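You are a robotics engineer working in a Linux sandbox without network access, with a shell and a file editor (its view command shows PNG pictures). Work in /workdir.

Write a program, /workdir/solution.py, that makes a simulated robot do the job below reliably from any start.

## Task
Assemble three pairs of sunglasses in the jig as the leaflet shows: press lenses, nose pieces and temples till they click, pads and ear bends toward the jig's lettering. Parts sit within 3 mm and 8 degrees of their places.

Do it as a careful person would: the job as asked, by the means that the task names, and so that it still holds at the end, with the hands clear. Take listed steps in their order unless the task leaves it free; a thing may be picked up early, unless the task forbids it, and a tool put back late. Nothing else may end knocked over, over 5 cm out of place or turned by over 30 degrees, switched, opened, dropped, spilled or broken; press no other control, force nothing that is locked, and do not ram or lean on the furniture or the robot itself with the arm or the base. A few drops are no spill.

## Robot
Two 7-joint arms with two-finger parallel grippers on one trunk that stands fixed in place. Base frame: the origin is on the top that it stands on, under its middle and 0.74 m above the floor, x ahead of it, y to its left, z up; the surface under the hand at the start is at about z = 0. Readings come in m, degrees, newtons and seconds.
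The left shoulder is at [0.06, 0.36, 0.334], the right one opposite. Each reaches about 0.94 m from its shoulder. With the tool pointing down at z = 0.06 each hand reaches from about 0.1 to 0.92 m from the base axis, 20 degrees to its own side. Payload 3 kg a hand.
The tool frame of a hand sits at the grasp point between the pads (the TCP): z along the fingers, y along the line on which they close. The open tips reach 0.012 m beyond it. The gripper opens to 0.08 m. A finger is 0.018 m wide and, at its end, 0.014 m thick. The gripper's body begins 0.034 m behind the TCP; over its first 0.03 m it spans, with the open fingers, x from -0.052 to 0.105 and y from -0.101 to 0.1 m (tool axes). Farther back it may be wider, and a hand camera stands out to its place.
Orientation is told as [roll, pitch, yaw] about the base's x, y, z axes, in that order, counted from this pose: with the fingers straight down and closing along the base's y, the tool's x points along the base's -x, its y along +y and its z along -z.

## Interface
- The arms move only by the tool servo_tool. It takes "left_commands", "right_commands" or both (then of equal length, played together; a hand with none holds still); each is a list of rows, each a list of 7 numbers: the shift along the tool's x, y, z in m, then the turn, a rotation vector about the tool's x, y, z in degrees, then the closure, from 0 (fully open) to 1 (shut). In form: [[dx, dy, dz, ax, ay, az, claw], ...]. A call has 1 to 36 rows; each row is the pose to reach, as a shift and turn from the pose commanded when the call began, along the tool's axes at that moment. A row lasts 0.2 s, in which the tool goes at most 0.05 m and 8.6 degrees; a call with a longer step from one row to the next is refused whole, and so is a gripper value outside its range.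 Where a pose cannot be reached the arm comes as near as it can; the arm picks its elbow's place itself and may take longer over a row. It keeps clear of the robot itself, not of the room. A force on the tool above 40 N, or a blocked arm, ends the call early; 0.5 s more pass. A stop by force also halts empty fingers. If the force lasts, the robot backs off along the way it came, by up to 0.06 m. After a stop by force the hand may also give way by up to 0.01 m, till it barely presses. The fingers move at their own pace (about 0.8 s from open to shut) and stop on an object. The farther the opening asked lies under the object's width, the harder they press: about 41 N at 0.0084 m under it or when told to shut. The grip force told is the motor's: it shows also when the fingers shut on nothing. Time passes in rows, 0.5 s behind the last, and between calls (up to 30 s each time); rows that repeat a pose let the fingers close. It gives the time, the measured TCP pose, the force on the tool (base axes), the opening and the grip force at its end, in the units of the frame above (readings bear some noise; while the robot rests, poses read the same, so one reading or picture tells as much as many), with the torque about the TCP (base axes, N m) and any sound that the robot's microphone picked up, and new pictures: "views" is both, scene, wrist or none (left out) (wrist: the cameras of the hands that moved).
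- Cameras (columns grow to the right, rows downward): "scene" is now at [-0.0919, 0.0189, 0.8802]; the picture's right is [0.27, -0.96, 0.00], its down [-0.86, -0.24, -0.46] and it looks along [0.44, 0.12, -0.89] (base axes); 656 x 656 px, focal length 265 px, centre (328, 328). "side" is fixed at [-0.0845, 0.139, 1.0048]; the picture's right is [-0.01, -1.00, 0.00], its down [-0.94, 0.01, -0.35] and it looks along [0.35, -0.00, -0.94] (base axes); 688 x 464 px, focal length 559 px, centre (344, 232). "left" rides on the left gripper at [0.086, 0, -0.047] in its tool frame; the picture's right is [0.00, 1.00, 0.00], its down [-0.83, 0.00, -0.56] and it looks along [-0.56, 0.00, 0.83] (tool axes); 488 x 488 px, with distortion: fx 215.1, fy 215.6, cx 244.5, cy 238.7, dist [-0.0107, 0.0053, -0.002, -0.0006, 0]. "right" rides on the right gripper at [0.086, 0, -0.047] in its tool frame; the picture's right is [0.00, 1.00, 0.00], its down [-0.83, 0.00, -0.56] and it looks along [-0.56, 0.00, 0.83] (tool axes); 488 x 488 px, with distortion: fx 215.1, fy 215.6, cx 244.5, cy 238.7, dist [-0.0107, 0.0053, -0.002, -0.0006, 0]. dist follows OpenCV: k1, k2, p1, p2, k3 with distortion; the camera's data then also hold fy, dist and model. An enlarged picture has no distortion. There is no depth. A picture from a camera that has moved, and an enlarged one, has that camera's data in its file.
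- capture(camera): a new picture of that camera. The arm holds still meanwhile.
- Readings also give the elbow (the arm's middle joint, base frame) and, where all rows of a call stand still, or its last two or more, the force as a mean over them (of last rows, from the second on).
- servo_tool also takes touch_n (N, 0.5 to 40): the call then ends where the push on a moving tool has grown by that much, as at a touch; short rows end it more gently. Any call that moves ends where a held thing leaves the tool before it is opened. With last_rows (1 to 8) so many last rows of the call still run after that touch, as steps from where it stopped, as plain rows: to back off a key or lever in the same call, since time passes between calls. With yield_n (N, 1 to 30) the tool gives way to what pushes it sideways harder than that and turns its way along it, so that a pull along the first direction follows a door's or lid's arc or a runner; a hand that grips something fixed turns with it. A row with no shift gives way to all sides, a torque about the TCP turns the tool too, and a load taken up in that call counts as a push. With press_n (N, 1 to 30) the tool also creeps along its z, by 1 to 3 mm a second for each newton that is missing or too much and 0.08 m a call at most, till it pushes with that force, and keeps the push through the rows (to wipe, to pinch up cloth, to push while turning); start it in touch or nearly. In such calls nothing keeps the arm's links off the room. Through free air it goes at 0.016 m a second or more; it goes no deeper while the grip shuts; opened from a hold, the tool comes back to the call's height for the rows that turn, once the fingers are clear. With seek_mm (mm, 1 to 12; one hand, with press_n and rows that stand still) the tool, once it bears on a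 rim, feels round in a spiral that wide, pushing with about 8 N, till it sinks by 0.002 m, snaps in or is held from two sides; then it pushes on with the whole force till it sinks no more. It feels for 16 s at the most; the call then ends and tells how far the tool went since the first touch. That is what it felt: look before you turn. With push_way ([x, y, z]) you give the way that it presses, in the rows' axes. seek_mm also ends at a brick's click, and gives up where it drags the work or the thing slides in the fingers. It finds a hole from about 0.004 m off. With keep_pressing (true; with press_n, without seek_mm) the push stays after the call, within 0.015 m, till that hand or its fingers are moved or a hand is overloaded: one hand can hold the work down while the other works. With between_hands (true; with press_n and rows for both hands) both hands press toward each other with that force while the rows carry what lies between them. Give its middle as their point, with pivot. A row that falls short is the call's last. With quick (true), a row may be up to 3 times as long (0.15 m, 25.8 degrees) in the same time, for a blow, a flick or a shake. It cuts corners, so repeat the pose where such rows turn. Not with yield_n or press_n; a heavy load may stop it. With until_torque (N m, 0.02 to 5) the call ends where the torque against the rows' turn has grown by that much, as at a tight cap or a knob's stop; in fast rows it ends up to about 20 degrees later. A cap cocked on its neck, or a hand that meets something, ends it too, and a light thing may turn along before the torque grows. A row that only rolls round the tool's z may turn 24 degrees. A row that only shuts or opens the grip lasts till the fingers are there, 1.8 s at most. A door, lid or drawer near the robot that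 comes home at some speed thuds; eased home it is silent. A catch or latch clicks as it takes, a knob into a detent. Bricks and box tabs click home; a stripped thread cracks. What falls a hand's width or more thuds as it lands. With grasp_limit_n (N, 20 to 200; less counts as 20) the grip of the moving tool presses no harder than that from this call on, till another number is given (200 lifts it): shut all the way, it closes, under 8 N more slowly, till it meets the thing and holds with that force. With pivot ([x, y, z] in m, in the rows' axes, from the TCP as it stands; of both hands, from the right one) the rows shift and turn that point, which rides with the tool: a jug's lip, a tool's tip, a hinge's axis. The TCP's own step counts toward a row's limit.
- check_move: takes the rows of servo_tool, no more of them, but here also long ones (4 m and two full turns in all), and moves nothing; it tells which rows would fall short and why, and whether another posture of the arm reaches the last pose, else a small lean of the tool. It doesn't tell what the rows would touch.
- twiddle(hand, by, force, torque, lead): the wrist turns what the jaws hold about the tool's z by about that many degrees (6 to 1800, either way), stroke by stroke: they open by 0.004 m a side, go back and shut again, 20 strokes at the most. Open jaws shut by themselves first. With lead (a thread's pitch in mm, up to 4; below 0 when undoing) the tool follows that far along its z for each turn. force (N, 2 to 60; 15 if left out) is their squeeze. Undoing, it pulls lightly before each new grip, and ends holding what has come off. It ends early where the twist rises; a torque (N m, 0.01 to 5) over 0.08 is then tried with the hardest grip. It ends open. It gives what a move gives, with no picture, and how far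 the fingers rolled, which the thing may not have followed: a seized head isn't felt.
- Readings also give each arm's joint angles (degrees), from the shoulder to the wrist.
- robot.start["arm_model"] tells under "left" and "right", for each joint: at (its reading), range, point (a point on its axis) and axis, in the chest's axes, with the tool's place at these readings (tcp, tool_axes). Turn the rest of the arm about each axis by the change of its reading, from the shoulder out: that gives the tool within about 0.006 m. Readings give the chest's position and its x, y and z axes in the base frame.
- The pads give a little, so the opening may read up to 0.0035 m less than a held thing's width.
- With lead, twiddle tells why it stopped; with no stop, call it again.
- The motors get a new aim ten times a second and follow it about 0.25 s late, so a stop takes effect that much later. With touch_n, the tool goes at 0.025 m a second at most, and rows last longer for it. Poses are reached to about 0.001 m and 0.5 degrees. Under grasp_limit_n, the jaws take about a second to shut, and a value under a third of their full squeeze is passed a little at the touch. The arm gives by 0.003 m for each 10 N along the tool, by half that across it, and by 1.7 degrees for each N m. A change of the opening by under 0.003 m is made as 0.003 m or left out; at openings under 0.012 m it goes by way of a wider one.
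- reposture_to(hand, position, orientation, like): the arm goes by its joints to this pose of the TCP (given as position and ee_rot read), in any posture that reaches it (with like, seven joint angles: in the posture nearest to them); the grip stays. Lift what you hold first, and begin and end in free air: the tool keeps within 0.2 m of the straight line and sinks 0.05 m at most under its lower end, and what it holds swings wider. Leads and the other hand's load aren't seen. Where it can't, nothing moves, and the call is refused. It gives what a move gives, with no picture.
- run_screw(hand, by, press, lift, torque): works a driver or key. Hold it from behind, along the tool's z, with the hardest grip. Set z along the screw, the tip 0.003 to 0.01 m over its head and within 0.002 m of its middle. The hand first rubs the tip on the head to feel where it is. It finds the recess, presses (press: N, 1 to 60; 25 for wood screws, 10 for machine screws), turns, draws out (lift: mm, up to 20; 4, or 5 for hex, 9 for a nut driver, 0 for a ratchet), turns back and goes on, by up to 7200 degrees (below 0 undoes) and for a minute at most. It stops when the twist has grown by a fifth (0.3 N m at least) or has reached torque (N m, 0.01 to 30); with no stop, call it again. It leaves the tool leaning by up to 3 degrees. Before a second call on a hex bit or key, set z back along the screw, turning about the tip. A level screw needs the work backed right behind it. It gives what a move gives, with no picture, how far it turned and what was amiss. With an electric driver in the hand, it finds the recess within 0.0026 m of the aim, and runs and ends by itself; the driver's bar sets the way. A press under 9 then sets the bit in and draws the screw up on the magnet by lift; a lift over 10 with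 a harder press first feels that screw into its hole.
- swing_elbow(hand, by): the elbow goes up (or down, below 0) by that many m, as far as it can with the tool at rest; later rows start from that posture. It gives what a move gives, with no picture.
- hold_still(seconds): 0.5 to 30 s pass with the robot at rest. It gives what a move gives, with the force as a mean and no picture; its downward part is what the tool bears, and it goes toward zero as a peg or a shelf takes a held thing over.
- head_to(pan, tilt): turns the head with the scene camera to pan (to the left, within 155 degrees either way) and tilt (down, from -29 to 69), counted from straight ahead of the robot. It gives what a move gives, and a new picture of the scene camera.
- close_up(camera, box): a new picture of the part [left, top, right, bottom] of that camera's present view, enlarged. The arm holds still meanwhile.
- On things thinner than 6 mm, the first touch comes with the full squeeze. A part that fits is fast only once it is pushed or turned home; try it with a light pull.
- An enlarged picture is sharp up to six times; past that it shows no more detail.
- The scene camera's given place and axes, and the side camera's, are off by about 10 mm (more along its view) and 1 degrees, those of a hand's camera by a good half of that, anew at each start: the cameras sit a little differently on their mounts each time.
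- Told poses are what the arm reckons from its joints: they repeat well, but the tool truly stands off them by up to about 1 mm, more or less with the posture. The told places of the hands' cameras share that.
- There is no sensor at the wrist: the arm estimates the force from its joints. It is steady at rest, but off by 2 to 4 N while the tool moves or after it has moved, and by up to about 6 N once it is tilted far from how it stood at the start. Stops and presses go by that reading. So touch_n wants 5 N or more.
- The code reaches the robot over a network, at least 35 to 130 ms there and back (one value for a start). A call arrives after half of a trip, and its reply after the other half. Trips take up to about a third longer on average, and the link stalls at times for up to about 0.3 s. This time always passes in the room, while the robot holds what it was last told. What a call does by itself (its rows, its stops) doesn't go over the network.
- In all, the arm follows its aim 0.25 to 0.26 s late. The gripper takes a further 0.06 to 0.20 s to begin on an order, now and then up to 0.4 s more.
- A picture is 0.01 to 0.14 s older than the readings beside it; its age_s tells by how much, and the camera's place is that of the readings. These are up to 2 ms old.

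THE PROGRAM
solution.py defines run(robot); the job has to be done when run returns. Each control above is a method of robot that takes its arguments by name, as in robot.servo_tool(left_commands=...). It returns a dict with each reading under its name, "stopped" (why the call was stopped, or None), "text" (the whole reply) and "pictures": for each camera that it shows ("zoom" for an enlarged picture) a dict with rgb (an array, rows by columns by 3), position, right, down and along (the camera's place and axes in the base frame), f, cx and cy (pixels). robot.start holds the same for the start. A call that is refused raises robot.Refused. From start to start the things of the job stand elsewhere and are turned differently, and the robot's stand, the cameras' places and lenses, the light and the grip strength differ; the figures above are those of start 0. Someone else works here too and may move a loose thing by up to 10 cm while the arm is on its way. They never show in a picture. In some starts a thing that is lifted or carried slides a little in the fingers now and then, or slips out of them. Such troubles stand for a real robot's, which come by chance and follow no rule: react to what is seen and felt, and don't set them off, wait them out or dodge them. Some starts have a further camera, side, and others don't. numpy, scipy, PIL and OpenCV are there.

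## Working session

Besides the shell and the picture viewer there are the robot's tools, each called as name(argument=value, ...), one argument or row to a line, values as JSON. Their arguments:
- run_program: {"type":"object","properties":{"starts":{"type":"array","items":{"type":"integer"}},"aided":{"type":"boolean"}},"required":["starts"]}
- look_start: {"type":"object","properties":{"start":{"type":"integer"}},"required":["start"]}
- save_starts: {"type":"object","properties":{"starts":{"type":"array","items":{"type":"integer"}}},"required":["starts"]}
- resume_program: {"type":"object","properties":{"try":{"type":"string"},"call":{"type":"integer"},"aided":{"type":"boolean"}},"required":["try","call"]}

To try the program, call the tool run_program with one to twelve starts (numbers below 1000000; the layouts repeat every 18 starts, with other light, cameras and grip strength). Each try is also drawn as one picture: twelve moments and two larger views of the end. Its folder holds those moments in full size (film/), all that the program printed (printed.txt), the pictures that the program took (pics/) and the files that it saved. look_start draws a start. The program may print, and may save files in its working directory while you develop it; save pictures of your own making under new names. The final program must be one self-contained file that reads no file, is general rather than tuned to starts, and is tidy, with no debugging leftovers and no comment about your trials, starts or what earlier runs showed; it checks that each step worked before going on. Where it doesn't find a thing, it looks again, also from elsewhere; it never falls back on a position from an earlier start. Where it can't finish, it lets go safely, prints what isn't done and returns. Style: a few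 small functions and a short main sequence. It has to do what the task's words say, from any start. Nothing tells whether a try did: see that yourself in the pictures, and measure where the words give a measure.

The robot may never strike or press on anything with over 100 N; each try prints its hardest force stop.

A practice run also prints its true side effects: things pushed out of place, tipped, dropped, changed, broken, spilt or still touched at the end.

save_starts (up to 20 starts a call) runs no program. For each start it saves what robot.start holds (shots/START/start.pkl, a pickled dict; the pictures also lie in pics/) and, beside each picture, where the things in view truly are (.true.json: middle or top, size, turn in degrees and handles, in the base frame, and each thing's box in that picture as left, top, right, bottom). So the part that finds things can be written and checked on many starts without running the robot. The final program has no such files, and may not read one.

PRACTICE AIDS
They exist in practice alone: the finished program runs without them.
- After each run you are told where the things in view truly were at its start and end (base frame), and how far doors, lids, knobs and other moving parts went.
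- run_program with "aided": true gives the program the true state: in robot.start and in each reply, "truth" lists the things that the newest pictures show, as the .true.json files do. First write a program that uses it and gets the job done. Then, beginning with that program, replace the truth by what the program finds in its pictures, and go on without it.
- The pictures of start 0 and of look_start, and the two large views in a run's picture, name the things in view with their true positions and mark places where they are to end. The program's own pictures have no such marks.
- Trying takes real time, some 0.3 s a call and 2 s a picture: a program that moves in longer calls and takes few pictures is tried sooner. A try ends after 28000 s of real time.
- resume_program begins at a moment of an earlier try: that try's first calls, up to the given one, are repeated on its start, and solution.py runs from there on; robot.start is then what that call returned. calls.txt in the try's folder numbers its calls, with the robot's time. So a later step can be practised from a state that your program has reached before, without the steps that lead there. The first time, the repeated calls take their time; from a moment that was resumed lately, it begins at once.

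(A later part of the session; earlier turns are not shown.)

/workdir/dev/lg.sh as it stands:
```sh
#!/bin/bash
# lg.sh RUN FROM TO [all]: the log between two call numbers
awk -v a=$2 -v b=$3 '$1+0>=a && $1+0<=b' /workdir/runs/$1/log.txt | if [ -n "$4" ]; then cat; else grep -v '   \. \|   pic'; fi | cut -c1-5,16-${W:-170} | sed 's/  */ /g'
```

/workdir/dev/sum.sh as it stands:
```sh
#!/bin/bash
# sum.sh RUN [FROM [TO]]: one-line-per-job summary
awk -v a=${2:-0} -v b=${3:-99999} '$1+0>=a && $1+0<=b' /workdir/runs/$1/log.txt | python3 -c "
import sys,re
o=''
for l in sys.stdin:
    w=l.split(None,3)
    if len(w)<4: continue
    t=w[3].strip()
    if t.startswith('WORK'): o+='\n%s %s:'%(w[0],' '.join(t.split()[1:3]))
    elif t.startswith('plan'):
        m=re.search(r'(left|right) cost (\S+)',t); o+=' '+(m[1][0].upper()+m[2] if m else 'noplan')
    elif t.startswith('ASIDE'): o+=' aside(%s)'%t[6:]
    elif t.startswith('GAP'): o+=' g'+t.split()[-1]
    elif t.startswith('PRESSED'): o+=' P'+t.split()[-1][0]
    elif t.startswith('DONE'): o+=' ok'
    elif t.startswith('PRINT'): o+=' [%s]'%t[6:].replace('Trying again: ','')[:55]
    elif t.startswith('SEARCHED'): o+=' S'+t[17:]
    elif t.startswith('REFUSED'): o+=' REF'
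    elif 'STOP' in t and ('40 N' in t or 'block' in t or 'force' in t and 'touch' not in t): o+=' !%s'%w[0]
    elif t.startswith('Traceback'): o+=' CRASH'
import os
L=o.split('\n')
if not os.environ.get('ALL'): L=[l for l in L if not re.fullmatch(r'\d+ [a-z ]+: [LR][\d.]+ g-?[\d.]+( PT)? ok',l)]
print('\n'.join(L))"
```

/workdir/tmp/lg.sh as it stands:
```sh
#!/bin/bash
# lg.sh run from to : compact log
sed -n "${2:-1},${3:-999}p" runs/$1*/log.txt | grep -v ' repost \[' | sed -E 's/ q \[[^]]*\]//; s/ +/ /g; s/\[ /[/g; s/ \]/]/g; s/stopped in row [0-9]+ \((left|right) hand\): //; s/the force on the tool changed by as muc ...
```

run_program(
  starts=[36,38,42,37,39,40,44,45,41,47,49,55],
  aided=true,
)

```text
start 36: the program ran to its end; ended at 2043 s after 1082 calls; force stops 4, the hardest at 40 N; side effects: none; picture: runs/033_start36/film.png
truly, at the start (base frame, m): black sunglass front middle [0.489, 0.165, 0.011], turned 92.0 degrees; red sunglass front middle [0.39, 0.154, 0.022], turned -84.0 degrees; cream sunglass front middle [0.385, -0.006, 0.019], turned -36.0 degrees; square green lens middle [0.292, -0.149, 0.024], turned -89.0 degrees; black click-in temple middle [0.385, 0.373, 0.078], turned 180.0 degrees; square green lens middle [0.293, -0.212, 0.024], turned -90.0 degrees; black click-in temple middle [0.345, 0.373, 0.078], turned 180.0 degrees; nose piece middle [0.151, 0.03, 0.005], turned -77.0 degrees; round brown lens middle [0.437, -0.14, 0.024], turned -90.0 degrees; red click-in temple middle [0.305, 0.373, 0.078], turned 180.0 degrees; round brown lens middle [0.429, -0.205, 0.024], turned -87.0 degrees; red click-in temple middle [0.265, 0.373, 0.078], turned 180.0 degrees; nose piece middle [0.192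, 0.089, 0.005], turned 111.0 degrees; oval blue lens middle [0.365, -0.14, 0.024], turned -90.0 degrees; cream click-in temple middle [0.465, 0.373, 0.078], turned 180.0 degrees; oval blue lens middle [0.364, -0.225, 0.023], turned -93.0 degrees
truly, at the end (base frame, m): black sunglass front middle [0.437, 0.02, 0.019], turned -90.0 degrees; red sunglass front middle [0.365, 0.02, 0.019], turned -90.0 degrees; cream sunglass front middle [0.293, 0.02, 0.019], turned -90.0 degrees; square green lens middle [0.437, -0.013, 0.016], turned -90.0 degrees; black click-in temple middle [0.385, 0.373, 0.078], turned 180.0 degrees; square green lens middle [0.437, 0.053, 0.016], turned -90.0 degrees; black click-in temple middle [0.345, 0.373, 0.078], turned 180.0 degrees; nose piece middle [0.151, 0.03, 0.005], turned -77.0 degrees; round brown lens middle [0.365, -0.013, 0.016], turned 17.0 degrees; red click-in temple middle [0.305, 0.373, 0.078], turned 180.0 degrees; round brown lens middle [0.365, 0.053, 0.016], turned -83.0 degrees; red click-in temple middle [0.265, 0.373, 0.078], turned 180.0 degrees; nose piece middle [0.192, 0.089, 0.005], turned 111.0 degrees; oval blue lens middle [0.293, -0.013, 0.016], turned 91.0 degrees; cream click-in temple middle [0.465, 0.373, 0.078], turned 180.0 degrees; oval blue lens middle [0.293, 0.053, 0.016], turned 89.0 degrees
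All three pairs are assembled.

start 38: the program ran to its end; ended at 1521 s after 846 calls; force stops 0; side effects: none; picture: runs/033_start38/film.png
truly, at the start (base frame, m): black sunglass front middle [0.552, 0.309, 0.006], turned 143.0 degrees; red sunglass front middle [0.319, 0.097, 0.02], turned -82.0 degrees; cream sunglass front middle [0.436, 0.148, 0.024], turned -96.0 degrees; square green lens middle [0.298, -0.237, 0.024], turned -82.0 degrees; black click-in temple middle [0.385, 0.273, 0.078], turned -180.0 degrees; square green lens middle [0.293, -0.312, 0.024], turned -90.0 degrees; black click-in temple middle [0.345, 0.273, 0.078], turned -180.0 degrees; nose piece middle [0.3, -0.168, 0.013], turned -48.0 degrees; round brown lens middle [0.43, -0.247, 0.024], turned -84.0 degrees; red click-in temple middle [0.305, 0.273, 0.078], turned -180.0 degrees; round brown lens middle [0.434, -0.313, 0.024], turned -87.0 degrees; red click-in temple middle [0.265, 0.273, 0.078], turned -180.0 degrees; nose piece middle [0.281, -0.393, 0.014], turned 112.0 degrees; oval blue lens middle [0.365, -0.24, 0.024], turned -90.0 degrees; cream click-in temple middle [0.465, 0.273, 0.078], turned -180.0 degrees; oval blue lens middle [0.361, -0.314, 0.024], turned -90.0 degrees
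truly, at the end (base frame, m): black sunglass front middle [0.437, -0.08, 0.019], turned -90.0 degrees; red sunglass front middle [0.365, -0.08, 0.019], turned -90.0 degrees; cream sunglass front middle [0.293, -0.08, 0.019], turned -90.0 degrees; square green lens middle [0.437, -0.047, 0.016], turned -90.0 degrees; black click-in temple middle [0.385, 0.273, 0.078], turned -180.0 degrees; square green lens middle [0.437, -0.113, 0.016], turned 90.0 degrees; black click-in temple middle [0.345, 0.273, 0.078], turned -180.0 degrees; nose piece middle [0.199, -0.059, 0.005], turned 45.0 degrees; round brown lens middle [0.365, -0.047, 0.016], turned -84.0 degrees; red click-in temple middle [0.305, 0.273, 0.078], turned -180.0 degrees; round brown lens middle [0.365, -0.113, 0.016], turned -72.0 degrees; red click-in temple middle [0.265, 0.273, 0.078], turned -180.0 degrees; nose piece middle [0.281, -0.393, 0.014], turned 112.0 degrees; oval blue lens middle [0.293, -0.047, 0.016], turned -90.0 degrees; cream click-in temple middle [0.465, 0.273, 0.078], turned -180.0 degrees; oval blue lens middle [0.293, -0.113, 0.016], turned 90.0 degrees
All three pairs are assembled.

start 42: the program ran to its end; ended at 2850 s after 1521 calls; force stops 1, the hardest at 40 N; side effects: none; picture: runs/033_start42/film.png
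truly, at the start (base frame, m): black sunglass front middle [0.165, 0.566, 0.006], turned -93.0 degrees; red sunglass front middle [0.359, 0.328, 0.024], turned -47.0 degrees; cream sunglass front middle [0.323, 0.147, 0.019], turned -33.0 degrees; square green lens middle [0.239, 0.015, 0.024], turned -86.0 degrees; black click-in temple middle [0.335, 0.523, 0.078], turned -180.0 degrees; square green lens middle [0.245, -0.053, 0.024], turned -92.0 degrees; black click-in temple middle [0.295, 0.523, 0.078], turned -180.0 degrees; nose piece middle [0.493, -0.152, 0.005], turned 148.0 degrees; round brown lens middle [0.387, 0.01, 0.024], turned -90.0 degrees; red click-in temple middle [0.255, 0.523, 0.078], turned -180.0 degrees; round brown lens middle [0.387, -0.062, 0.024], turned -90.0 degrees; red click-in temple middle [0.215, 0.523, 0.078], turned -180.0 degrees; nose piece middle [0.183, 0.141, 0.007], turned 66.0 degrees; oval blue lens middle [0.315, 0.01, 0.024], turned -90.0 degrees; cream click-in temple middle [0.415, 0.523, 0.078], turned -180.0 degrees; oval blue lens middle [0.315, -0.062, 0.024], turned -90.0 degrees
truly, at the end (base frame, m): black sunglass front middle [0.387, 0.17, 0.019], turned -90.0 degrees; red sunglass front middle [0.315, 0.17, 0.019], turned -90.0 degrees; cream sunglass front middle [0.243, 0.17, 0.019], turned -90.0 degrees; square green lens middle [0.387, 0.203, 0.016], turned -90.0 degrees; black click-in temple middle [0.335, 0.523, 0.078], turned -180.0 degrees; square green lens middle [0.387, 0.137, 0.016], turned -90.0 degrees; black click-in temple middle [0.295, 0.523, 0.078], turned -180.0 degrees; nose piece middle [0.654, -0.243, 0.005], turned -82.0 degrees; round brown lens middle [0.315, 0.137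, 0.016], turned -128.0 degrees; red click-in temple middle [0.255, 0.523, 0.078], turned -180.0 degrees; round brown lens middle [0.315, 0.203, 0.016], turned -112.0 degrees; red click-in temple middle [0.215, 0.523, 0.078], turned -180.0 degrees; nose piece middle [0.183, 0.141, 0.007], turned 66.0 degrees; oval blue lens middle [0.526, -0.157, 0.002], turned -124.0 degrees; cream click-in temple middle [0.415, 0.523, 0.078], turned -180.0 degrees; oval blue lens middle [0.243, 0.137, 0.016], turned -91.0 degrees
Stopped: gave up on a blue lens.
Not done: blue lens of the cream pair

start 37: the program ran to its end; ended at 7754 s after 4289 calls; force stops 0; side effects: none; picture: runs/033_start37/film.png
truly, at the start (base frame, m): black sunglass front middle [0.397, 0.026, 0.022], turned -68.0 degrees; red sunglass front middle [0.205, 0.12, 0.006], turned 100.0 degrees; cream sunglass front middle [0.225, 0.375, 0.009], turned -94.0 degrees; square green lens middle [0.301, -0.147, 0.024], turned -92.0 degrees; black click-in temple middle [0.385, 0.373, 0.078], turned -180.0 degrees; square green lens middle [0.292, -0.225, 0.023], turned -88.0 degrees; black click-in temple middle [0.345, 0.373, 0.078], turned -180.0 degrees; nose piece middle [0.199, -0.21, 0.005], turned -112.0 degrees; round brown lens middle [0.437, -0.14, 0.024], turned -90.0 degrees; red click-in temple middle [0.305, 0.373, 0.078], turned -180.0 degrees; round brown lens middle [0.427, -0.207, 0.024], turned -97.0 degrees; red click-in temple middle [0.265, 0.373, 0.078], turned -180.0 degrees; nose piece middle [0.499, -0.336, 0.005], turned 30.0 degrees; oval blue lens middle [0.365, -0.14, 0.024], turned -90.0 degrees; cream click-in temple middle [0.465, 0.373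, 0.078], turned -180.0 degrees; oval blue lens middle [0.363, -0.21, 0.024], turned -83.0 degrees
truly, at the end (base frame, m): black sunglass front middle [0.437, 0.02, 0.019], turned -90.0 degrees; red sunglass front middle [0.365, 0.02, 0.019], turned -90.0 degrees; cream sunglass front middle [0.293, 0.02, 0.019], turned -90.0 degrees; square green lens middle [0.301, -0.147, 0.024], turned -92.0 degrees; black click-in temple middle [0.43, -0.046, 0.091], turned -90.0 degrees; square green lens middle [0.292, -0.225, 0.023], turned -88.0 degrees; black click-in temple middle [0.43, 0.087, 0.091], turned -90.0 degrees; nose piece middle [0.199, -0.21, 0.005], turned -112.0 degrees; round brown lens middle [0.437, -0.14, 0.024], turned -90.0 degrees; red click-in temple middle [0.359, -0.046, 0.091], turned -91.0 degrees; round brown lens middle [0.427, -0.207, 0.024], turned -97.0 degrees; red click-in temple middle [0.269, 0.407, 0.007], turned -172.0 degrees; nose piece middle [0.499, -0.336, 0.005], turned 30.0 degrees; oval blue lens middle [0.365, -0.14, 0.024], turned -90.0 degrees; cream click-in temple middle [0.286, -0.047, 0.091], turned -90.0 degrees; oval blue lens middle [0.363, -0.21, 0.024], turned -83.0 degrees
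Stopped: gave up on a cream temple.
Not done: cream temple of the cream pair, red temple of the red pair

start 39: the program ran to its end; ended at 2450 s after 1510 calls; force stops 0; side effects: sun black front is still touched; picture: runs/033_start39/film.png
truly, at the start (base frame, m): black sunglass front middle [0.26, 0.025, 0.012], turned -180.0 degrees; red sunglass front middle [0.28, -0.064, 0.019], turned -165.0 degrees; cream sunglass front middle [0.177, 0.204, 0.006], turned 105.0 degrees; square green lens middle [0.293, -0.24, 0.024], turned -90.0 degrees; black click-in temple middle [0.385, 0.273, 0.078], turned -180.0 degrees; square green lens middle [0.293, -0.312, 0.024], turned -90.0 degrees; black click-in temple middle [0.345, 0.273, 0.078], turned -180.0 degrees; nose piece middle [0.163, -0.165, 0.005], turned -71.0 degrees; round brown lens middle [0.437, -0.24, 0.024], turned -90.0 degrees; red click-in temple middle [0.305, 0.273, 0.078], turned -180.0 degrees; round brown lens middle [0.434, -0.319, 0.024], turned -89.0 degrees; red click-in temple middle [0.265, 0.273, 0.078], turned -180.0 degrees; nose piece middle [0.501, -0.193, 0.005], turned 49.0 degrees; oval blue lens middle [0.365, -0.24, 0.024], turned -90.0 degrees; cream click-in temple middle [0.465, 0.273, 0.078], turned -180.0 degrees; oval blue lens middle [0.36, -0.316, 0.024], turned -93.0 degrees
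truly, at the end (base frame, m): black sunglass front middle [0.35, -0.359, 0.69], turned 90.0 degrees; red sunglass front middle [0.365, -0.08, 0.019], turned -90.0 degrees; cream sunglass front middle [0.293, -0.08, 0.019], turned -90.0 degrees; square green lens middle [0.293, -0.24, 0.024], turned -90.0 degrees; black click-in temple middle [0.385, 0.273, 0.078], turned -180.0 degrees; square green lens middle [0.293, -0.312, 0.024], turned -90.0 degrees; black click-in temple middle [0.345, 0.273, 0.078], turned -180.0 degrees; nose piece middle [0.163, -0.165, 0.005], turned -71.0 degrees; round brown lens middle [0.437, -0.24, 0.024], turned -90.0 degrees; red click-in temple middle [0.305, 0.273, 0.078], turned -180.0 degrees; round brown lens middle [0.434, -0.319, 0.024], turned -89.0 degrees; red click-in temple middle [0.265, 0.273, 0.078], turned -180.0 degrees; nose piece middle [0.501, -0.193, 0.005], turned 49.0 degrees; oval blue lens middle [0.365, -0.24, 0.024], turned -90.0 degrees; cream click-in temple middle [0.465, 0.273, 0.078], turned -180.0 degrees; oval blue lens middle [0.36, -0.316, 0.024], turned -93.0 degrees
Stopped: gave up on a black front.
Not done: black front of the black pair, cream temple of the cream pair, cream temple of t

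start 40: the program ran to its end; ended at 2790 s after 1294 calls; force stops 2, the hardest at 40 N; side effects: none; picture: runs/033_start40/film.png
truly, at the start (base frame, m): black sunglass front middle [0.187, 0.215, 0.006], turned 30.0 degrees; red sunglass front middle [0.246, 0.101, 0.016], turned -162.0 degrees; cream sunglass front middle [0.444, -0.028, 0.019], turned 4.0 degrees; square green lens middle [0.297, -0.134, 0.024], turned -91.0 degrees; black click-in temple middle [0.385, 0.373, 0.078], turned 180.0 degrees; square green lens middle [0.289, -0.215, 0.024], turned -92.0 degrees; black click-in temple middle [0.345, 0.373, 0.078], turned 180.0 degrees; nose piece middle [0.319, -0.273, 0.011], turned -121.0 degrees; round brown lens middle [0.437, -0.14, 0.024], turned -90.0 degrees; red click-in temple middle [0.305, 0.373, 0.078], turned 180.0 degrees; round brown lens middle [0.437, -0.212, 0.024], turned -90.0 degrees; red click-in temple middle [0.265, 0.373, 0.078], turned 180.0 degrees; nose piece middle [0.4, 0.051, 0.013], turned 179.0 degrees; oval blue lens middle [0.365, -0.14, 0.024], turned -90.0 degrees; cream click-in temple middle [0.465, 0.373, 0.078], turned 180.0 degrees; oval blue lens middle [0.365, -0.21, 0.024], turned -91.0 degrees
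truly, at the end (base frame, m): black sunglass front middle [0.437, 0.02, 0.019], turned -90.0 degrees; red sunglass front middle [0.365, 0.02, 0.019], turned -90.0 degrees; cream sunglass front middle [0.293, 0.02, 0.019], turned -90.0 degrees; square green lens middle [0.437, 0.053, 0.016], turned -90.0 degrees; black click-in temple middle [0.385, 0.373, 0.078], turned 180.0 degrees; square green lens middle [0.437, -0.013, 0.016], turned 89.0 degrees; black click-in temple middle [0.345, 0.373, 0.078], turned 180.0 degrees; nose piece middle [0.319, -0.273, 0.011], turned -121.0 degrees; round brown lens middle [0.367, -0.013, 0.019], turned -158.0 degrees; red click-in temple middle [0.305, 0.373, 0.078], turned 180.0 degrees; round brown lens middle [0.365, 0.053, 0.016], turned 135.0 degrees; red click-in temple middle [0.265, 0.373, 0.078], turned 180.0 degrees; nose piece middle [0.201, -0.08, 0.005], turned 135.0 degrees; oval blue lens middle [0.293, -0.013, 0.016], turned -90.0 degrees; cream click-in temple middle [0.465, 0.373, 0.078], turned 180.0 degrees; oval blue lens middle [0.293, 0.053, 0.016], turned -90.0 degrees
Stopped: gave up on a brown lens.
Not done: brown lens of the red pair

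start 44: the program ran to its end; ended at 670 s after 341 calls; force stops 0; side effects: none; picture: runs/033_start44/film.png
truly, at the start (base frame, m): black sunglass front middle [0.461, 0.12, 0.021], turned -121.0 degrees; red sunglass front middle [0.18, -0.2, 0.006], turned -82.0 degrees; cream sunglass front middle [0.374, -0.034, 0.023], turned -11.0 degrees; square green lens middle [0.293, -0.24, 0.024], turned -90.0 degrees; black click-in temple middle [0.385, 0.273, 0.078], turned -180.0 degrees; square green lens middle [0.293, -0.31, 0.024], turned -96.0 degrees; black click-in temple middle [0.345, 0.273, 0.078], turned -180.0 degrees; nose piece middle [0.499, -0.211, 0.005], turned -159.0 degrees; round brown lens middle [0.437, -0.24, 0.024], turned -90.0 degrees; red click-in temple middle [0.305, 0.273, 0.078], turned -180.0 degrees; round brown lens middle [0.432, -0.312, 0.024], turned -89.0 degrees; red click-in temple middle [0.265, 0.273, 0.078], turned -180.0 degrees; nose piece middle [0.432, -0.102, 0.018], turned -170.0 degrees; oval blue lens middle [0.365, -0.24, 0.024], turned -90.0 degrees; cream click-in temple middle [0.465, 0.273, 0.078], turned -180.0 degrees; oval blue lens middle [0.362, -0.357, 0.013], turned -96.0 degrees
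truly, at the end (base frame, m): black sunglass front middle [0.437, -0.08, 0.019], turned -90.0 degrees; red sunglass front middle [0.365, -0.08, 0.019], turned -90.0 degrees; cream sunglass front middle [0.293, -0.08, 0.019], turned -90.0 degrees; square green lens middle [0.294, -0.271, 0.015], turned -88.0 degrees; black click-in temple middle [0.385, 0.273, 0.078], turned -180.0 degrees; square green lens middle [0.293, -0.31, 0.024], turned -96.0 degrees; black click-in temple middle [0.345, 0.273, 0.078], turned -180.0 degrees; nose piece middle [0.499, -0.211, 0.005], turned -159.0 degrees; round brown lens middle [0.437, -0.24, 0.024], turned -90.0 degrees; red click-in temple middle [0.305, 0.273, 0.078], turned -180.0 degrees; round brown lens middle [0.432, -0.312, 0.024], turned -89.0 degrees; red click-in temple middle [0.265, 0.273, 0.078], turned -180.0 degrees; nose piece middle [0.199, 0.06, 0.005], turned -180.0 degrees; oval blue lens middle [0.365, -0.24, 0.024], turned -90.0 degrees; cream click-in temple middle [0.465, 0.273, 0.078], turned -180.0 degrees; oval blue lens middle [0.362, -0.357, 0.013], turned -96.0 degrees
All three pairs are assembled.

start 45: the program ran to its end; ended at 669 s after 329 calls; force stops 0; side effects: none; picture: runs/033_start45/film.png
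truly, at the start (base frame, m): black sunglass front middle [0.146, -0.106, 0.006], turned 58.0 degrees; red sunglass front middle [0.199, 0.149, 0.015], turned -113.0 degrees; cream sunglass front middle [0.342, 0.013, 0.022], turned 123.0 degrees; square green lens middle [0.249, -0.237, 0.024], turned -88.0 degrees; black click-in temple middle [0.335, 0.273, 0.078], turned -180.0 degrees; square green lens middle [0.241, -0.329, 0.02], turned -89.0 degrees; black click-in temple middle [0.295, 0.273, 0.078], turned -180.0 degrees; nose piece middle [0.265, -0.171, 0.013], turned 45.0 degrees; round brown lens middle [0.378, -0.246, 0.024], turned -98.0 degrees; red click-in temple middle [0.255, 0.273, 0.078], turned -180.0 degrees; round brown lens middle [0.387, -0.312, 0.024], turned -90.0 degrees; red click-in temple middle [0.215, 0.273, 0.078], turned -180.0 degrees; nose piece middle [0.438, -0.214, 0.005], turned 70.0 degrees; oval blue lens middle [0.311, -0.247, 0.024], turned -90.0 degrees; cream click-in temple middle [0.415, 0.273, 0.078], turned -180.0 degrees; oval blue lens middle [0.313, -0.321, 0.024], turned -87.0 degrees
truly, at the end (base frame, m): black sunglass front middle [0.387, -0.08, 0.019], turned -90.0 degrees; red sunglass front middle [0.315, -0.08, 0.019], turned -90.0 degrees; cream sunglass front middle [0.243, -0.08, 0.019], turned -90.0 degrees; square green lens middle [0.249, -0.237, 0.024], turned -88.0 degrees; black click-in temple middle [0.335, 0.273, 0.078], turned -180.0 degrees; square green lens middle [0.241, -0.329, 0.02], turned -89.0 degrees; black click-in temple middle [0.295, 0.273, 0.078], turned -180.0 degrees; nose piece middle [0.55, 0.3, 0.005], turned 0.0 degrees; round brown lens middle [0.378,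 -0.246, 0.024], turned -98.0 degrees; red click-in temple middle [0.255, 0.273, 0.078], turned -180.0 degrees; round brown lens middle [0.387, -0.312, 0.024], turned -90.0 degrees; red click-in temple middle [0.215, 0.273, 0.078], turned -180.0 degrees; nose piece middle [0.438, -0.214, 0.005], turned 70.0 degrees; oval blue lens middle [0.311, -0.247, 0.024], turned -90.0 degrees; cream click-in temple middle [0.415, 0.273, 0.078], turned -180.0 degrees; oval blue lens middle [0.313, -0.321, 0.024], turned -87.0 degrees
All three pairs are assembled.

start 41: the program ran to its end; ended at 1630 s after 893 calls; force stops 3, the hardest at 40 N; side effects: none; picture: runs/033_start41/film.png
truly, at the start (base frame, m): black sunglass front middle [0.123, -0.06, 0.006], turned -93.0 degrees; red sunglass front middle [0.241, -0.028, 0.023], turned -153.0 degrees; cream sunglass front middle [0.364, 0.159, 0.024], turned -164.0 degrees; square green lens middle [0.24, -0.246, 0.024], turned -84.0 degrees; black click-in temple middle [0.335, 0.273, 0.078], turned -180.0 degrees; square green lens middle [0.238, -0.339, 0.016], turned -87.0 degrees; black click-in temple middle [0.295, 0.273, 0.078], turned -180.0 degrees; nose piece middle [0.275, -0.445, 0.005], turned 23.0 degrees; round brown lens middle [0.387, -0.24, 0.024], turned -90.0 degrees; red click-in temple middle [0.255, 0.273, 0.078], turned -180.0 degrees; round brown lens middle [0.387, -0.305, 0.024], turned -89.0 degrees; red click-in temple middle [0.215, 0.273, 0.078], turned -180.0 degrees; nose piece middle [0.359, -0.486, 0.005], turned -6.0 degrees; oval blue lens middle [0.314, -0.243, 0.024], turned -90.0 degrees; cream click-in temple middle [0.415, 0.273, 0.078],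 turned -180.0 degrees; oval blue lens middle [0.315, -0.312, 0.024], turned -90.0 degrees
truly, at the end (base frame, m): black sunglass front middle [0.387, -0.08, 0.019], turned -90.0 degrees; red sunglass front middle [0.315, -0.08, 0.019], turned -90.0 degrees; cream sunglass front middle [0.243, -0.08, 0.019], turned -90.0 degrees; square green lens middle [0.387, -0.113, 0.016], turned -90.0 degrees; black click-in temple middle [0.381, -0.013, 0.091], turned -90.0 degrees; square green lens middle [0.387, -0.047, 0.016], turned -90.0 degrees; black click-in temple middle [0.381, -0.146, 0.091], turned -90.0 degrees; nose piece middle [0.246, -0.08, 0.024], turned -92.0 degrees; round brown lens middle [0.315, -0.113, 0.016], turned -151.0 degrees; red click-in temple middle [0.309, -0.013, 0.091], turned -89.0 degrees; round brown lens middle [0.315, -0.047, 0.016], turned 72.0 degrees; red click-in temple middle [0.309, -0.146, 0.091], turned -90.0 degrees; nose piece middle [0.318, -0.08, 0.024], turned -91.0 degrees; oval blue lens middle [0.243, -0.047, 0.016], turned -91.0 degrees; cream click-in temple middle [0.237, -0.014, 0.091], turned -90.0 degrees; oval blue lens middle [0.243, -0.113, 0.016], turned -90.0 degrees
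All three pairs are assembled.

start 47: the program ran to its end; ended at 2278 s after 1227 calls; force stops 5, the hardest at 40 N; side effects: none; picture: runs/033_start47/film.png
truly, at the start (base frame, m): black sunglass front middle [0.431, 0.078, 0.012], turned -180.0 degrees; red sunglass front middle [0.215, 0.016, 0.013], turned -163.0 degrees; cream sunglass front middle [0.245, 0.176, 0.011], turned 67.0 degrees; square green lens middle [0.293, -0.19, 0.024], turned -90.0 degrees; black click-in temple middle [0.385, 0.323, 0.078], turned -180.0 degrees; square green lens middle [0.299, -0.269, 0.024], turned -85.0 degrees; black click-in temple middle [0.345, 0.323, 0.078], turned -180.0 degrees; nose piece middle [0.404, -0.11, 0.013], turned -73.0 degrees; round brown lens middle [0.428, -0.192, 0.024], turned -90.0 degrees; red click-in temple middle [0.305, 0.323, 0.078], turned -180.0 degrees; round brown lens middle [0.438, -0.268, 0.024], turned -88.0 degrees; red click-in temple middle [0.265, 0.323, 0.078], turned -180.0 degrees; nose piece middle [0.285, -0.425, 0.005], turned 70.0 degrees; oval blue lens middle [0.365, -0.19, 0.024], turned -90.0 degrees; cream click-in temple middle [0.465, 0.323, 0.078], turned -180.0 degrees; oval blue lens middle [0.355, -0.27, 0.022], turned -77.0 degrees
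truly, at the end (base frame, m): black sunglass front middle [0.437, -0.03, 0.019], turned -90.0 degrees; red sunglass front middle [0.365, -0.03, 0.019], turned -90.0 degrees; cream sunglass front middle [0.293, -0.03, 0.019], turned -90.0 degrees; square green lens middle [0.437, 0.003, 0.016], turned -90.0 degrees; black click-in temple middle [0.385, 0.323, 0.078], turned -180.0 degrees; square green lens middle [0.437, -0.063, 0.016], turned -90.0 degrees; black click-in temple middle [0.345, 0.323, 0.078], turned -180.0 degrees; nose piece middle [0.368, -0.03, 0.024], turned -90.0 degrees; round brown lens middle [0.365, -0.063, 0.016], turned -117.0 degrees; red click-in temple middle [0.305, 0.323, 0.078], turned -180.0 degrees; round brown lens middle [0.365, 0.003, 0.016], turned -103.0 degrees; red click-in temple middle [0.265, 0.323, 0.078], turned -180.0 degrees; nose piece middle [0.295, -0.029, 0.024], turned -92.0 degrees; oval blue lens middle [0.293, -0.063, 0.016], turned -90.0 degrees; cream click-in temple middle [0.465, 0.323, 0.078], turned -180.0 degrees; oval blue lens middle [0.293, 0.003, 0.016], turned 90.0 degrees
Stopped: gave up on a nose piece.
Not done: nose piece of the black pair, cream temple of the cream pair, cream temple of th

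start 49: the program ran to its end; ended at 2106 s after 1142 calls; force stops 2, the hardest at 40 N; side effects: none; picture: runs/033_start49/film.png
truly, at the start (base frame, m): black sunglass front middle [0.169, 0.586, 0.006], turned -131.0 degrees; red sunglass front middle [0.203, 0.203, 0.011], turned -25.0 degrees; cream sunglass front middle [0.362, 0.198, 0.023], turned -118.0 degrees; square green lens middle [0.293, 0.06, 0.024], turned -90.0 degrees; black click-in temple middle [0.385, 0.573, 0.078], turned 180.0 degrees; square green lens middle [0.292, -0.039, 0.018], turned -92.0 degrees; black click-in temple middle [0.345, 0.573, 0.078], turned 180.0 degrees; nose piece middle [0.275, 0.166, 0.017], turned -64.0 degrees; round brown lens middle [0.437, 0.06, 0.024], turned -90.0 degrees; red click-in temple middle [0.305, 0.573, 0.078], turned 180.0 degrees; round brown lens middle [0.43, -0.013, 0.024], turned -88.0 degrees; red click-in temple middle [0.265, 0.573, 0.078], turned 180.0 degrees; nose piece middle [0.202, 0.016, 0.005], turned -15.0 degrees; oval blue lens middle [0.368, 0.053, 0.024], turned -86.0 degrees; cream click-in temple middle [0.465, 0.573, 0.078], turned 180.0 degrees; oval blue lens middle [0.366, -0.018, 0.024], turned -82.0 degrees
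truly, at the end (base frame, m): black sunglass front middle [0.437, 0.22, 0.019], turned -90.0 degrees; red sunglass front middle [0.365, 0.22, 0.019], turned -90.0 degrees; cream sunglass front middle [0.293, 0.22, 0.019], turned -90.0 degrees; square green lens middle [0.437, 0.187, 0.016], turned -90.0 degrees; black click-in temple middle [0.431, 0.287, 0.091], turned -90.0 degrees; square green lens middle [0.437, 0.253, 0.016], turned -90.0 degrees; black click-in temple middle [0.431, 0.154, 0.091], turned -90.0 degrees; nose piece middle [0.368, 0.221, 0.024], turned -100.0 degrees; round brown lens middle [0.365, 0.187, 0.016], turned -127.0 degrees; red click-in temple middle [0.359, 0.286, 0.091], turned -89.0 degrees; round brown lens middle [0.365, 0.253, 0.016], turned -103.0 degrees; red click-in temple middle [0.359, 0.153, 0.091], turned -90.0 degrees; nose piece middle [0.296, 0.22, 0.024], turned -90.0 degrees; oval blue lens middle [0.293, 0.187, 0.016], turned -90.0 degrees; cream click-in temple middle [0.287, 0.287, 0.091], turned -90.0 degrees; oval blue lens middle [0.293, 0.253, 0.016], turned -90.0 degrees
All three pairs are assembled.

start 55: the program ran to its end; ended at 1533 s after 816 calls; force stops 3, the hardest at 40 N; side effects: none; picture: runs/033_start55/film.png
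truly, at the start (base frame, m): black sunglass front middle [0.397, 0.026, 0.022], turned -68.0 degrees; red sunglass front middle [0.205, 0.12, 0.006], turned 100.0 degrees; cream sunglass front middle [0.226, 0.375, 0.009], turned -94.0 degrees; square green lens middle [0.301, -0.147, 0.024], turned -92.0 degrees; black click-in temple middle [0.385, 0.373, 0.078], turned 180.0 degrees; square green lens middle [0.292, -0.225, 0.023], turned -88.0 degrees; black click-in temple middle [0.345, 0.373, 0.078], turned 180.0 degrees; nose piece middle [0.199, -0.21, 0.005], turned -112.0 degrees; round brown lens middle [0.437, -0.14, 0.024], turned -90.0 degrees; red click-in temple middle [0.305, 0.373, 0.078], turned 180.0 degrees; round brown lens middle [0.427, -0.208, 0.024], turned -97.0 degrees; red click-in temple middle [0.265, 0.373, 0.078], turned 180.0 degrees; nose piece middle [0.499, -0.336, 0.005], turned 30.0 degrees; oval blue lens middle [0.365, -0.14, 0.024], turned -90.0 degrees; cream click-in temple middle [0.465, 0.373, 0.078], turned 180.0 degrees; oval blue lens middle [0.363, -0.21, 0.024], turned -83.0 degrees
truly, at the end (base frame, m): black sunglass front middle [0.437, 0.02, 0.019], turned -90.0 degrees; red sunglass front middle [0.365, 0.02, 0.019], turned -90.0 degrees; cream sunglass front middle [0.293, 0.02, 0.019], turned -90.0 degrees; square green lens middle [0.437, -0.013, 0.016], turned -90.0 degrees; black click-in temple middle [0.431, 0.087, 0.091], turned -90.0 degrees; square green lens middle [0.437, 0.053, 0.016], turned 89.0 degrees; black click-in temple middle [0.43, -0.046, 0.091], turned -90.0 degrees; nose piece middle [0.368, 0.02, 0.024], turned -91.0 degrees; round brown lens middle [0.365, 0.053, 0.016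], turned -166.0 degrees; red click-in temple middle [0.359, 0.087, 0.091], turned -91.0 degrees; round brown lens middle [0.365, -0.013, 0.016], turned -120.0 degrees; red click-in temple middle [0.359, -0.046, 0.091], turned -90.0 degrees; nose piece middle [0.296, 0.02, 0.024], turned -92.0 degrees; oval blue lens middle [0.293, 0.053, 0.016], turned -90.0 degrees; cream click-in temple middle [0.287, 0.086, 0.091], turned -91.0 degrees; oval blue lens middle [0.293, -0.013, 0.016], turned -90.0 degrees
All three pairs are assembled.
```

```bash
cd /workdir; for s in 41 47 49 55 39; do echo "== $s"; dev/sum.sh 033_start$s | cut -c1-210; done
```

```text
== 41
 S[]
376 green lens: L0.0 g4.2 !406 PT ok
407 green lens: noplan aside(green lens) noplan aside(NUDGE)
420 green lens: [a green lens is no longer where it was.] S[]
428 green lens: noplan aside(green lens) L5.5 REF REF REF [the left arm found no way.]
456 green lens: REF noplan aside(green lens) L6.0 g-1.3
494 green lens: L0.0 aside(side same) [a green lens cannot be set down as it is held.] g-0.4
577 nose piece: R0.0 g2.1 !615 PT ok
616 nose piece: R0.5 g2.1 !651 PT ok
652 nose piece: noplan aside(nose piece) L4.0 g-0.1
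681 nose piece: L0.0 g3.5 g3.0 PT ok
864 black temple: R0.5 g0.1 ok [All three pairs are assembled.]
== 47
 S[]
129 cream front: aside(red front) R0.0 g-0.8 !151
184 red front: aside(nose piece) R0.0 g0.1
208 red front: R0.0 g1.4 !235 ok
274 blue lens: L0.0 [a blue lens cannot be set down as it is held.] g0.3
331 blue lens: noplan aside(blue lens) noplan aside(NUDGE)
343 blue lens: [a blue lens is no longer where it was.] S[]
350 blue lens: noplan aside(blue lens) L4.6 g0.4
373 brown lens: R0.0 g4.9 !396 PT ok
409 brown lens: R0.0 g4.4 !439 PT ok
478 green lens: L0.0 !498 g4.6 PT ok
513 blue lens: L0.0 aside(side same) [a blue lens cannot be set down as it is held.] g0.2
593 nose piece: R2.0 REF REF REF [the right arm found no way.] g0.5
666 nose piece: noplan aside(nose piece) L4.0 REF REF REF [the left arm found no way.]
693 nose piece: noplan aside(nose piece) L4.7 REF REF REF [the left arm found no way.]
754 nose piece: noplan aside(nose piece) L4.4 [the fingers missed a nose piece.]
771 nose piece: noplan aside(nose piece) L5.2 g2.3
795 nose piece: S[] [a nose piece is no longer where it was.] S[]
822 nose piece: [a nose piece is no longer where it was.] S[]
851 nose piece: [a nose piece is no longer where it was.] S[]
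874 nose piece: [a nose piece is no longer where it was.] S[]
882 nose piece: [a nose piece is no longer where it was.] S[]
890 nose piece: [a nose piece is no longer where it was.] S[]
917 nose piece: [a nose piece is no longer where it was.] S[]
925 nose piece: [a nose piece is no longer where it was.] S[]
933 nose piece: [a nose piece is no longer where it was.] S[]
941 nose piece: [a nose piece is no longer where it was.] S['nose piece']
1099 nose piece: S[] [a nose piece is no longer where it was.] S[]
1190 nose piece: [a nose piece is no longer where it was.] S[]
1217 nose piece: [a nose piece is no longer where it was.] S[] [Stopped: gave up on a nose piece.] [Not done: nose piece of the black pair, cream temple of]
== 49
 S[]
174 red front: aside(cream front) R0.0 g-0.3
198 red front: R0.0 [a red front slipped out of the fingers.] S['red front']
307 cream front: aside(nose piece) L0.2 g0.5
333 cream front: R0.0 g3.3 g3.8 [a cream front does not go down.] g7.2
382 cream front: [a cream front is no longer where it was.] S[]
422 cream front:
541 brown lens: R0.0 g3.5 !576 PT ok
723 nose piece: noplan aside(nose piece) R3.4 g0.6
811 cream temple: L0.5 [no camera can be brought to a place.] g23.2
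834 cream temple: R0.5 [a cream temple is no longer where it was.] S[]
865 cream temple: REF noplan aside(cream temple) noplan aside(NUDGE) REF
998 cream temple: R4.5 aside(RELAY) [a cream temple has turned in the fingers.] g2.1
1045 cream temple: noplan aside(cream temple) noplan aside(NUDGE) !1059
1060 cream temple: [a cream temple is no longer where it was.] S[]
1084 cream temple: L5.5 aside(RELAY) g1.5 ok [All three pairs are assembled.]
== 55
 S[]
127 cream front: noplan aside(cream front) noplan aside(NUDGE)
142 cream front: L3.5 [a cream front slipped out of the fingers.] S[]
172 cream front: L3.5 REF REF REF [the left arm found no way.] g0.0
221 black front: R0.0 [a black front slipped out of the fingers.] S[]
368 blue lens: L0.0 g4.0 !404 PT ok
442 brown lens: L0.0 g4.3 !475 PT ok
476 green lens: L0.0 g4.1 !507 PT ok
707 red temple: R0.2 REF g-0.3 ok
785 black temple: R0.2 g0.5 ok [All three pairs are assembled.]
== 39
 S[]
141 cream front: R0.2 REF REF [the fingers missed a cream front.]
169 cream front: R2.5 g4.7 g5.9 g-0.4 ok
212 black front: R0.0 [a black front slipped out of the fingers.] S['black front']
330 black front: S['black front'] [a black front was not found.]
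416 black front: S['black front'] [a black front was not found.]
500 black front: S['black front'] [a black front was not found.]
584 black front: S['black front'] [a black front was not found.]
668 black front: S['black front'] [a black front was not found.]
752 black front: S['black front'] [a black front was not found.]
836 black front: S['black front'] [a black front was not found.]
920 black front: S['black front'] [a black front was not found.]
1004 black front: S['black front'] [a black front was not found.]
1088 black front: S['black front'] [a black front was not found.]
1172 black front: S['black front'] [a black front was not found.]
1256 black front: S['black front'] [a black front was not found.]
1340 black front: S['black front'] [a black front was not found.]
1424 black front: S['black front'] [a black front was not found.] [Stopped: gave up on a black front.] [Not done: black front of the black pair, cream temple o]
```

```bash
cd /workdir && W=200 dev/lg.sh 033_start39 212 236 all | head -50; echo; for s in 36 38 42 40 44 45; do echo "== $s"; dev/sum.sh 033_start$s | cut -c1-180; done
```

```text
 212 pic 60 r
 212 sight cream front [59, 60] 0.54 0.54 0.54 0.53 0.53 0.52 0.45 0.44 0.39 0.38 [-71.6 0.2 12.3][0.5 0.1 0.1] TRUE d[0.6 0.4 0. ] tilt 0
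 212 DONE cream front [-72. 0. 13.][0. 0. 0.]
 212 WORK black front black (72, 0, 13)
 213 . repos r [255.2 37.6 193.2] [ 0 0 90] F [0 0 0] w0.0 q[ 60 -5 4 147 0 37 -26] 
 214 pic 61 r
 215 . repos r [255. 136. 155.5] [ 0 34 90] F [ 0 -2 -1] w0.0 q[ 71 30 1 102 -10 81 -13] 
 216 pic 62 r
 216 sight black front [61, 62] 0.40 0.40 0.40 0.38 0.34 0.30 0.30 0.29 0.29 0.28 [-104.8 103.7 5.6][ -0.1 -15.9 -89.7] TRUE d[0.5 0.7 0.1] tilt 16
 216 plan black front right cost 0.0 open 52 pick [-104.8 107.3 18.5][ 0.1 15.9 90.3]
 217 . repos r [261. 28. 59.1] [ 0 16 90] F [ 0 0 -1] w0.0 q[ 64 19 0 139 -12 37 -16] 
 218 . servo r [261. 28.1 58.9] [ 0 16 90] F [ 0 0 -1] w52.0 
 219 pic 63 r
 219 fit black front [63] [-104.6 103.3 5.5][ -0.1 -15.9 -89.8] d [ 0.3 0.2 -0.5 0. 0.1 -0.1] sup 0.56
 220 . servo r [261.2 27. 59.1] [ 0 16 90] F [ 0 -1 0] w52.0 
 221 . servo r {'touch_n': 8} [260.9 27.1 37.1] [ 0 16 90] F [ 0 -2 0] w52.0 
 222 . servo r {'touch_n': 6} [261.2 27.5 19.1] [ 0 16 90] F [ 0 -1 0] w52.0 
 223 . servo r {'grasp_limit_n': 22} [261.2 27.6 19.1] [ 0 16 90] F [ 1 -1 0] w22.3 
 224 . servo r [261. 27.5 59.9] [ 0 16 90] F [ 0 -1 1] w18.4 
 224 PRINT Trying again: a black front slipped out of the fingers.
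 225 . servo r [260.7 27.5 79.2] [ 0 16 90] F [ 0 -1 -1] w18.4 
 226 . repos r [308.7 58.4 320.5] [ 0 17 90] F [ 0 -1 -1] w18.4 q[ 59 -1 3 119 -8 77 -25] 
 227 pic 64 r
 228 . repos r [205.4 45.1 320.7] [ 0 17 45] F [ 0 2 -1] w18.4 q[ 65 -10 3 129 7 76 20] 
 229 pic 65 r
 230 . repos r [279.2 131.2 334.9] [ 0 17 46] F [-1 -2 0] w18.4 q[ 62 8 2 106 6 83 17] 
 231 . repos r [355.8 195.1 319.9] [ 0 17 45] F [0 1 0] w18.4 q[60 26 1 82 4 88 15] 
 232 pic 66 r
 233 . repos r [228.6 152.1 320.1] [ 0 17 0] F [ 0 1 -1] w18.4 q[ 65 3 2 116 16 68 60] 
 234 pic 67 r
 235 . repos r [ 378.4 -148.3 320.7] [ 0 17 0] F [-2 1 -1] w18.4 q[ 30 -19 0 139 9 76 26] 
 236 pic 68 r

== 36
 S[]
129 cream front: R0.0 [a cream front is no longer where it was.] S[]
143 cream front: R0.0 [a cream front slipped out of the fingers.] S['cream front']
254 red front: R0.0 [the fingers missed a red front.]
271 red front: R0.0 [the fingers missed a red front.]
288 red front: L0.0 [the fingers missed a red front.]
339 red front: R0.5 [the fingers missed a red front.]
354 red front: S['red front'] aside(cream front) L0.5 [the fingers missed a cream front.]
531 spoil blue: R2.0 aside(RELAY) g1.1
574 spoil brown: R2.0 aside(RELAY) g3.6
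620 spoil green: L2.0 aside(RELAY) g0.8
662 blue lens: R0.0 aside(side flipped) [a blue lens cannot be set down as it is held.] g-0.1
706 blue lens: L4.2 aside(RELAY) g4.1 !762 PT ok
763 blue lens: R0.0 g5.0 !798 PT ok
799 brown lens: R0.2 aside(side flipped) [a brown lens cannot be set down as it is held.] g0.6
845 brown lens: R4.0 aside(RELAY) g4.6 !896 PT ok
932 green lens: noplan aside(green lens) R2.2 [the fingers missed a green lens.]
947 green lens: R3.0 aside(side flipped) [a green lens cannot be set down as it is held.] !985 g-0.9
1025 green lens: L3.9 aside(RELAY) g4.4 PT ok [All three pairs are assembled.]
== 38
 S[]
162 cream front: aside(nose piece) L3.6 [the fingers missed a nose piece.]
176 cream front: aside(nose piece) L3.8 g0.2
226 black front: aside(nose piece) L4.3 g0.0
284 spoil blue: L2.0 aside(RELAY) g1.1
331 spoil brown: L2.0 aside(RELAY) g1.1
379 spoil green: L2.0 aside(RELAY) g0.1
427 blue lens: L0.0 aside(side flipped) [a blue lens cannot be set down as it is held.] g0.1
475 blue lens: L4.0 aside(RELAY) g3.7 PT ok
555 brown lens: R0.0 aside(side flipped) [a brown lens cannot be set down as it is held.] g0.4
598 brown lens: R4.0 aside(RELAY) g5.2 PT ok
684 green lens: noplan aside(green lens) L4.0 g-1.1
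710 green lens: L0.0 aside(side flipped) [a green lens cannot be set down as it is held.] g-0.2
755 green lens: L4.0 aside(RELAY) g5.1 PT ok
808 green lens: L0.0 g4.5 PT ok [All three pairs are assembled.]
== 42
 S[]
189 black front: L0.2 REF g-0.3 ok
234 spoil blue: R2.0 aside(RELAY) g0.6
281 spoil brown: R2.0 aside(RELAY) g2.5
327 spoil green: L2.0 aside(RELAY) [spoil a green lens slipped out of the fingers] S[]
372 blue lens: [a blue lens is no longer where it was.] S[]
423 blue lens: [a blue lens is no longer where it was.] S[]
437 blue lens: [a blue lens is no longer where it was.] S[]
444 blue lens: [a blue lens is no longer where it was.] S[]
451 brown lens: R0.0 REF aside(side flipped) [a brown lens cannot be set down as it is held.] g0.2
504 brown lens: L3.9 aside(RELAY) [a brown lens slipped out of the fingers.] S[]
568 green lens: R0.8 g6.6 !606 PT ok
607 blue lens: [a blue lens is no longer where it was.] S[]
621 blue lens: R0.0 [a blue lens is no longer where it was.] S[]
636 blue lens: L0.0 aside(side flipped) [a blue lens cannot be set down as it is held.] S[]
676 brown lens: aside(green lens) noplan aside(NUDGE) [a green lens cannot be moved from where it lies.]
686 green lens: [a green lens is no longer where it was.] S[]
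702 green lens: noplan aside(nose piece) R4.1 g0.2
729 green lens: noplan aside(green lens) noplan aside(NUDGE)
742 brown lens: L0.0 aside(side flipped) [a brown lens cannot be set down as it is held.] g-0.2
788 brown lens: L3.9 aside(RELAY) g3.0 PT ok
848 green lens: [a green lens is no longer where it was.] S[]
859 green lens: noplan aside(green lens) noplan aside(NUDGE) [a green lens cannot be moved from where it lies.]
865 green lens: noplan aside(green lens) noplan aside(NUDGE) [a green lens cannot be moved from where it lies.]
874 blue lens: R0.0 [a blue lens slipped out of the fingers.] S[]
920 blue lens: noplan aside(blue lens) R2.0 g-0.0
946 blue lens: R0.0 aside(side same) [a blue lens cannot be set down as it is held.] g0.3
996 green lens: noplan aside(green lens) noplan aside(NUDGE) [a green lens cannot be moved from where it lies.]
1003 green lens: noplan aside(green lens) noplan aside(NUDGE) [a green lens cannot be moved from where it lies.]
1012 green lens: S['green lens'] noplan aside(green lens) L5.5 g0.5
1109 blue lens: R3.2 [a blue lens slipped out of the fingers.] S[]
1132 green lens: R3.2 aside(side same) g4.2 PT ok
1188 blue lens: [a nose piece is no longer where it was.] S['nose piece']
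1304 blue lens: noplan aside(blue lens) L4.0 g-0.6
1332 blue lens: R0.5 [the fingers missed a blue lens.]
1352 blue lens: L0.0 [a blue lens slipped out of the fingers.] S['nose piece']
1488 blue lens: noplan aside(blue lens) L4.2 g-1.7 [Stopped: gave up on a blue lens.] [Not done: blue lens of the cream pair]
== 40
 S[]
131 cream front: aside(red front) L0.0 g-1.9
158 cream front: R0.0 [a cream front is no longer where it was.] S[]
180 cream front: L0.2 !195 [the fingers missed a cream front.]
229 red front: aside(nose piece) R1.8 g0.2
313 blue lens: R0.0 [DROP blue lens] [a blue lens slipped out of the fingers.] S[]
369 blue lens: R4.5 [the fingers missed a blue lens.]
388 blue lens: L4.2 [the fingers missed a blue lens.]
407 blue lens: L4.2 [the fingers missed a blue lens.]
421 brown lens: [a brown lens is no longer where it was.] S[]
432 brown lens: R0.0 [DROP brown lens] [a brown lens slipped out of the fingers.] S[]
463 brown lens: noplan aside(blue lens) L4.1 g-1.8
490 brown lens: R0.0 aside(side same) [a brown lens cannot be set down as it is held.] g1.1
572 green lens: L0.0 [DROP green lens] [a green lens slipped out of the fingers.] REF REF S['blue lens']
707 green lens: noplan aside(brown lens) noplan aside(NUDGE) [a brown lens cannot be moved from where it lies.]
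720 green lens: noplan aside(green lens) R4.5 g0.5
777 blue lens: S['blue lens'] L0.0 aside(side flipped) [a blue lens cannot be set down as it is held.] g0.1
933 blue lens: L4.1 aside(RELAY) !972 g3.3 PT ok
986 brown lens: noplan aside(brown lens) noplan aside(NUDGE) [a brown lens cannot be moved from where it lies.]
995 brown lens: noplan aside(brown lens) noplan aside(NUDGE) [a brown lens cannot be moved from where it lies.]
1000 brown lens: S[] noplan aside(brown lens) noplan aside(NUDGE) [a brown lens cannot be moved from where it lies.]
1037 green lens: R0.0 aside(side same) [a green lens cannot be set down as it is held.] g-0.9
1122 brown lens: noplan aside(brown lens) noplan aside(NUDGE) [a brown lens cannot be moved from where it lies.]
1131 brown lens: noplan [a brown lens is no longer where it was.] S[]
1140 brown lens: noplan aside(brown lens) noplan aside(NUDGE) [a brown lens cannot be moved from where it lies.]
1146 brown lens: noplan aside(brown lens) noplan aside(NUDGE) [a brown lens cannot be moved from where it lies.]
1151 brown lens: REF S['brown lens'] noplan aside(brown lens) noplan aside(NUDGE) [a brown lens cannot be moved from where it lies.]
1272 brown lens: noplan aside(brown lens) noplan aside(NUDGE) [a brown lens cannot be moved from where it lies.]
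1277 brown lens: noplan aside(brown lens) noplan aside(NUDGE) [a brown lens cannot be moved from where it lies.]
1282 brown lens: noplan aside(brown lens) noplan aside(NUDGE) [a brown lens cannot be moved from where it lies.]
1287 brown lens: noplan aside(brown lens) noplan aside(NUDGE) [a brown lens cannot be moved from where it lies.] [Stopped: gave up on a brown lens.] [Not done: brown lens of the re
== 44
 S[]
138 cream front: L0.0 [a cream front is no longer where it was.] S[]
152 cream front: R0.0 [DROP cream front] [a cream front slipped out of the fingers.] S[]
208 red front: L0.0 [DROP red front] [a red front slipped out of the fingers.] S[]
265 black front: aside(nose piece) R0.0 g0.6
288 black front: L0.0 [DROP black front] [a black front slipped out of the fingers.] S[]
309 black front: L0.0 g0.1 ok [All three pairs are assembled.]
== 45
 S[]
144 red front: R0.2 [DROP red front] [a red front slipped out of the fingers.] S[]
198 cream front: aside(nose piece) L0.0 g-0.8
224 cream front: R0.0 [DROP cream front] [a cream front slipped out of the fingers.] S[]
277 black front: L0.5 [DROP black front] [a black front slipped out of the fingers.] S[]
295 black front: L0.0 g-0.0 ok [All three pairs are assembled.]
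```

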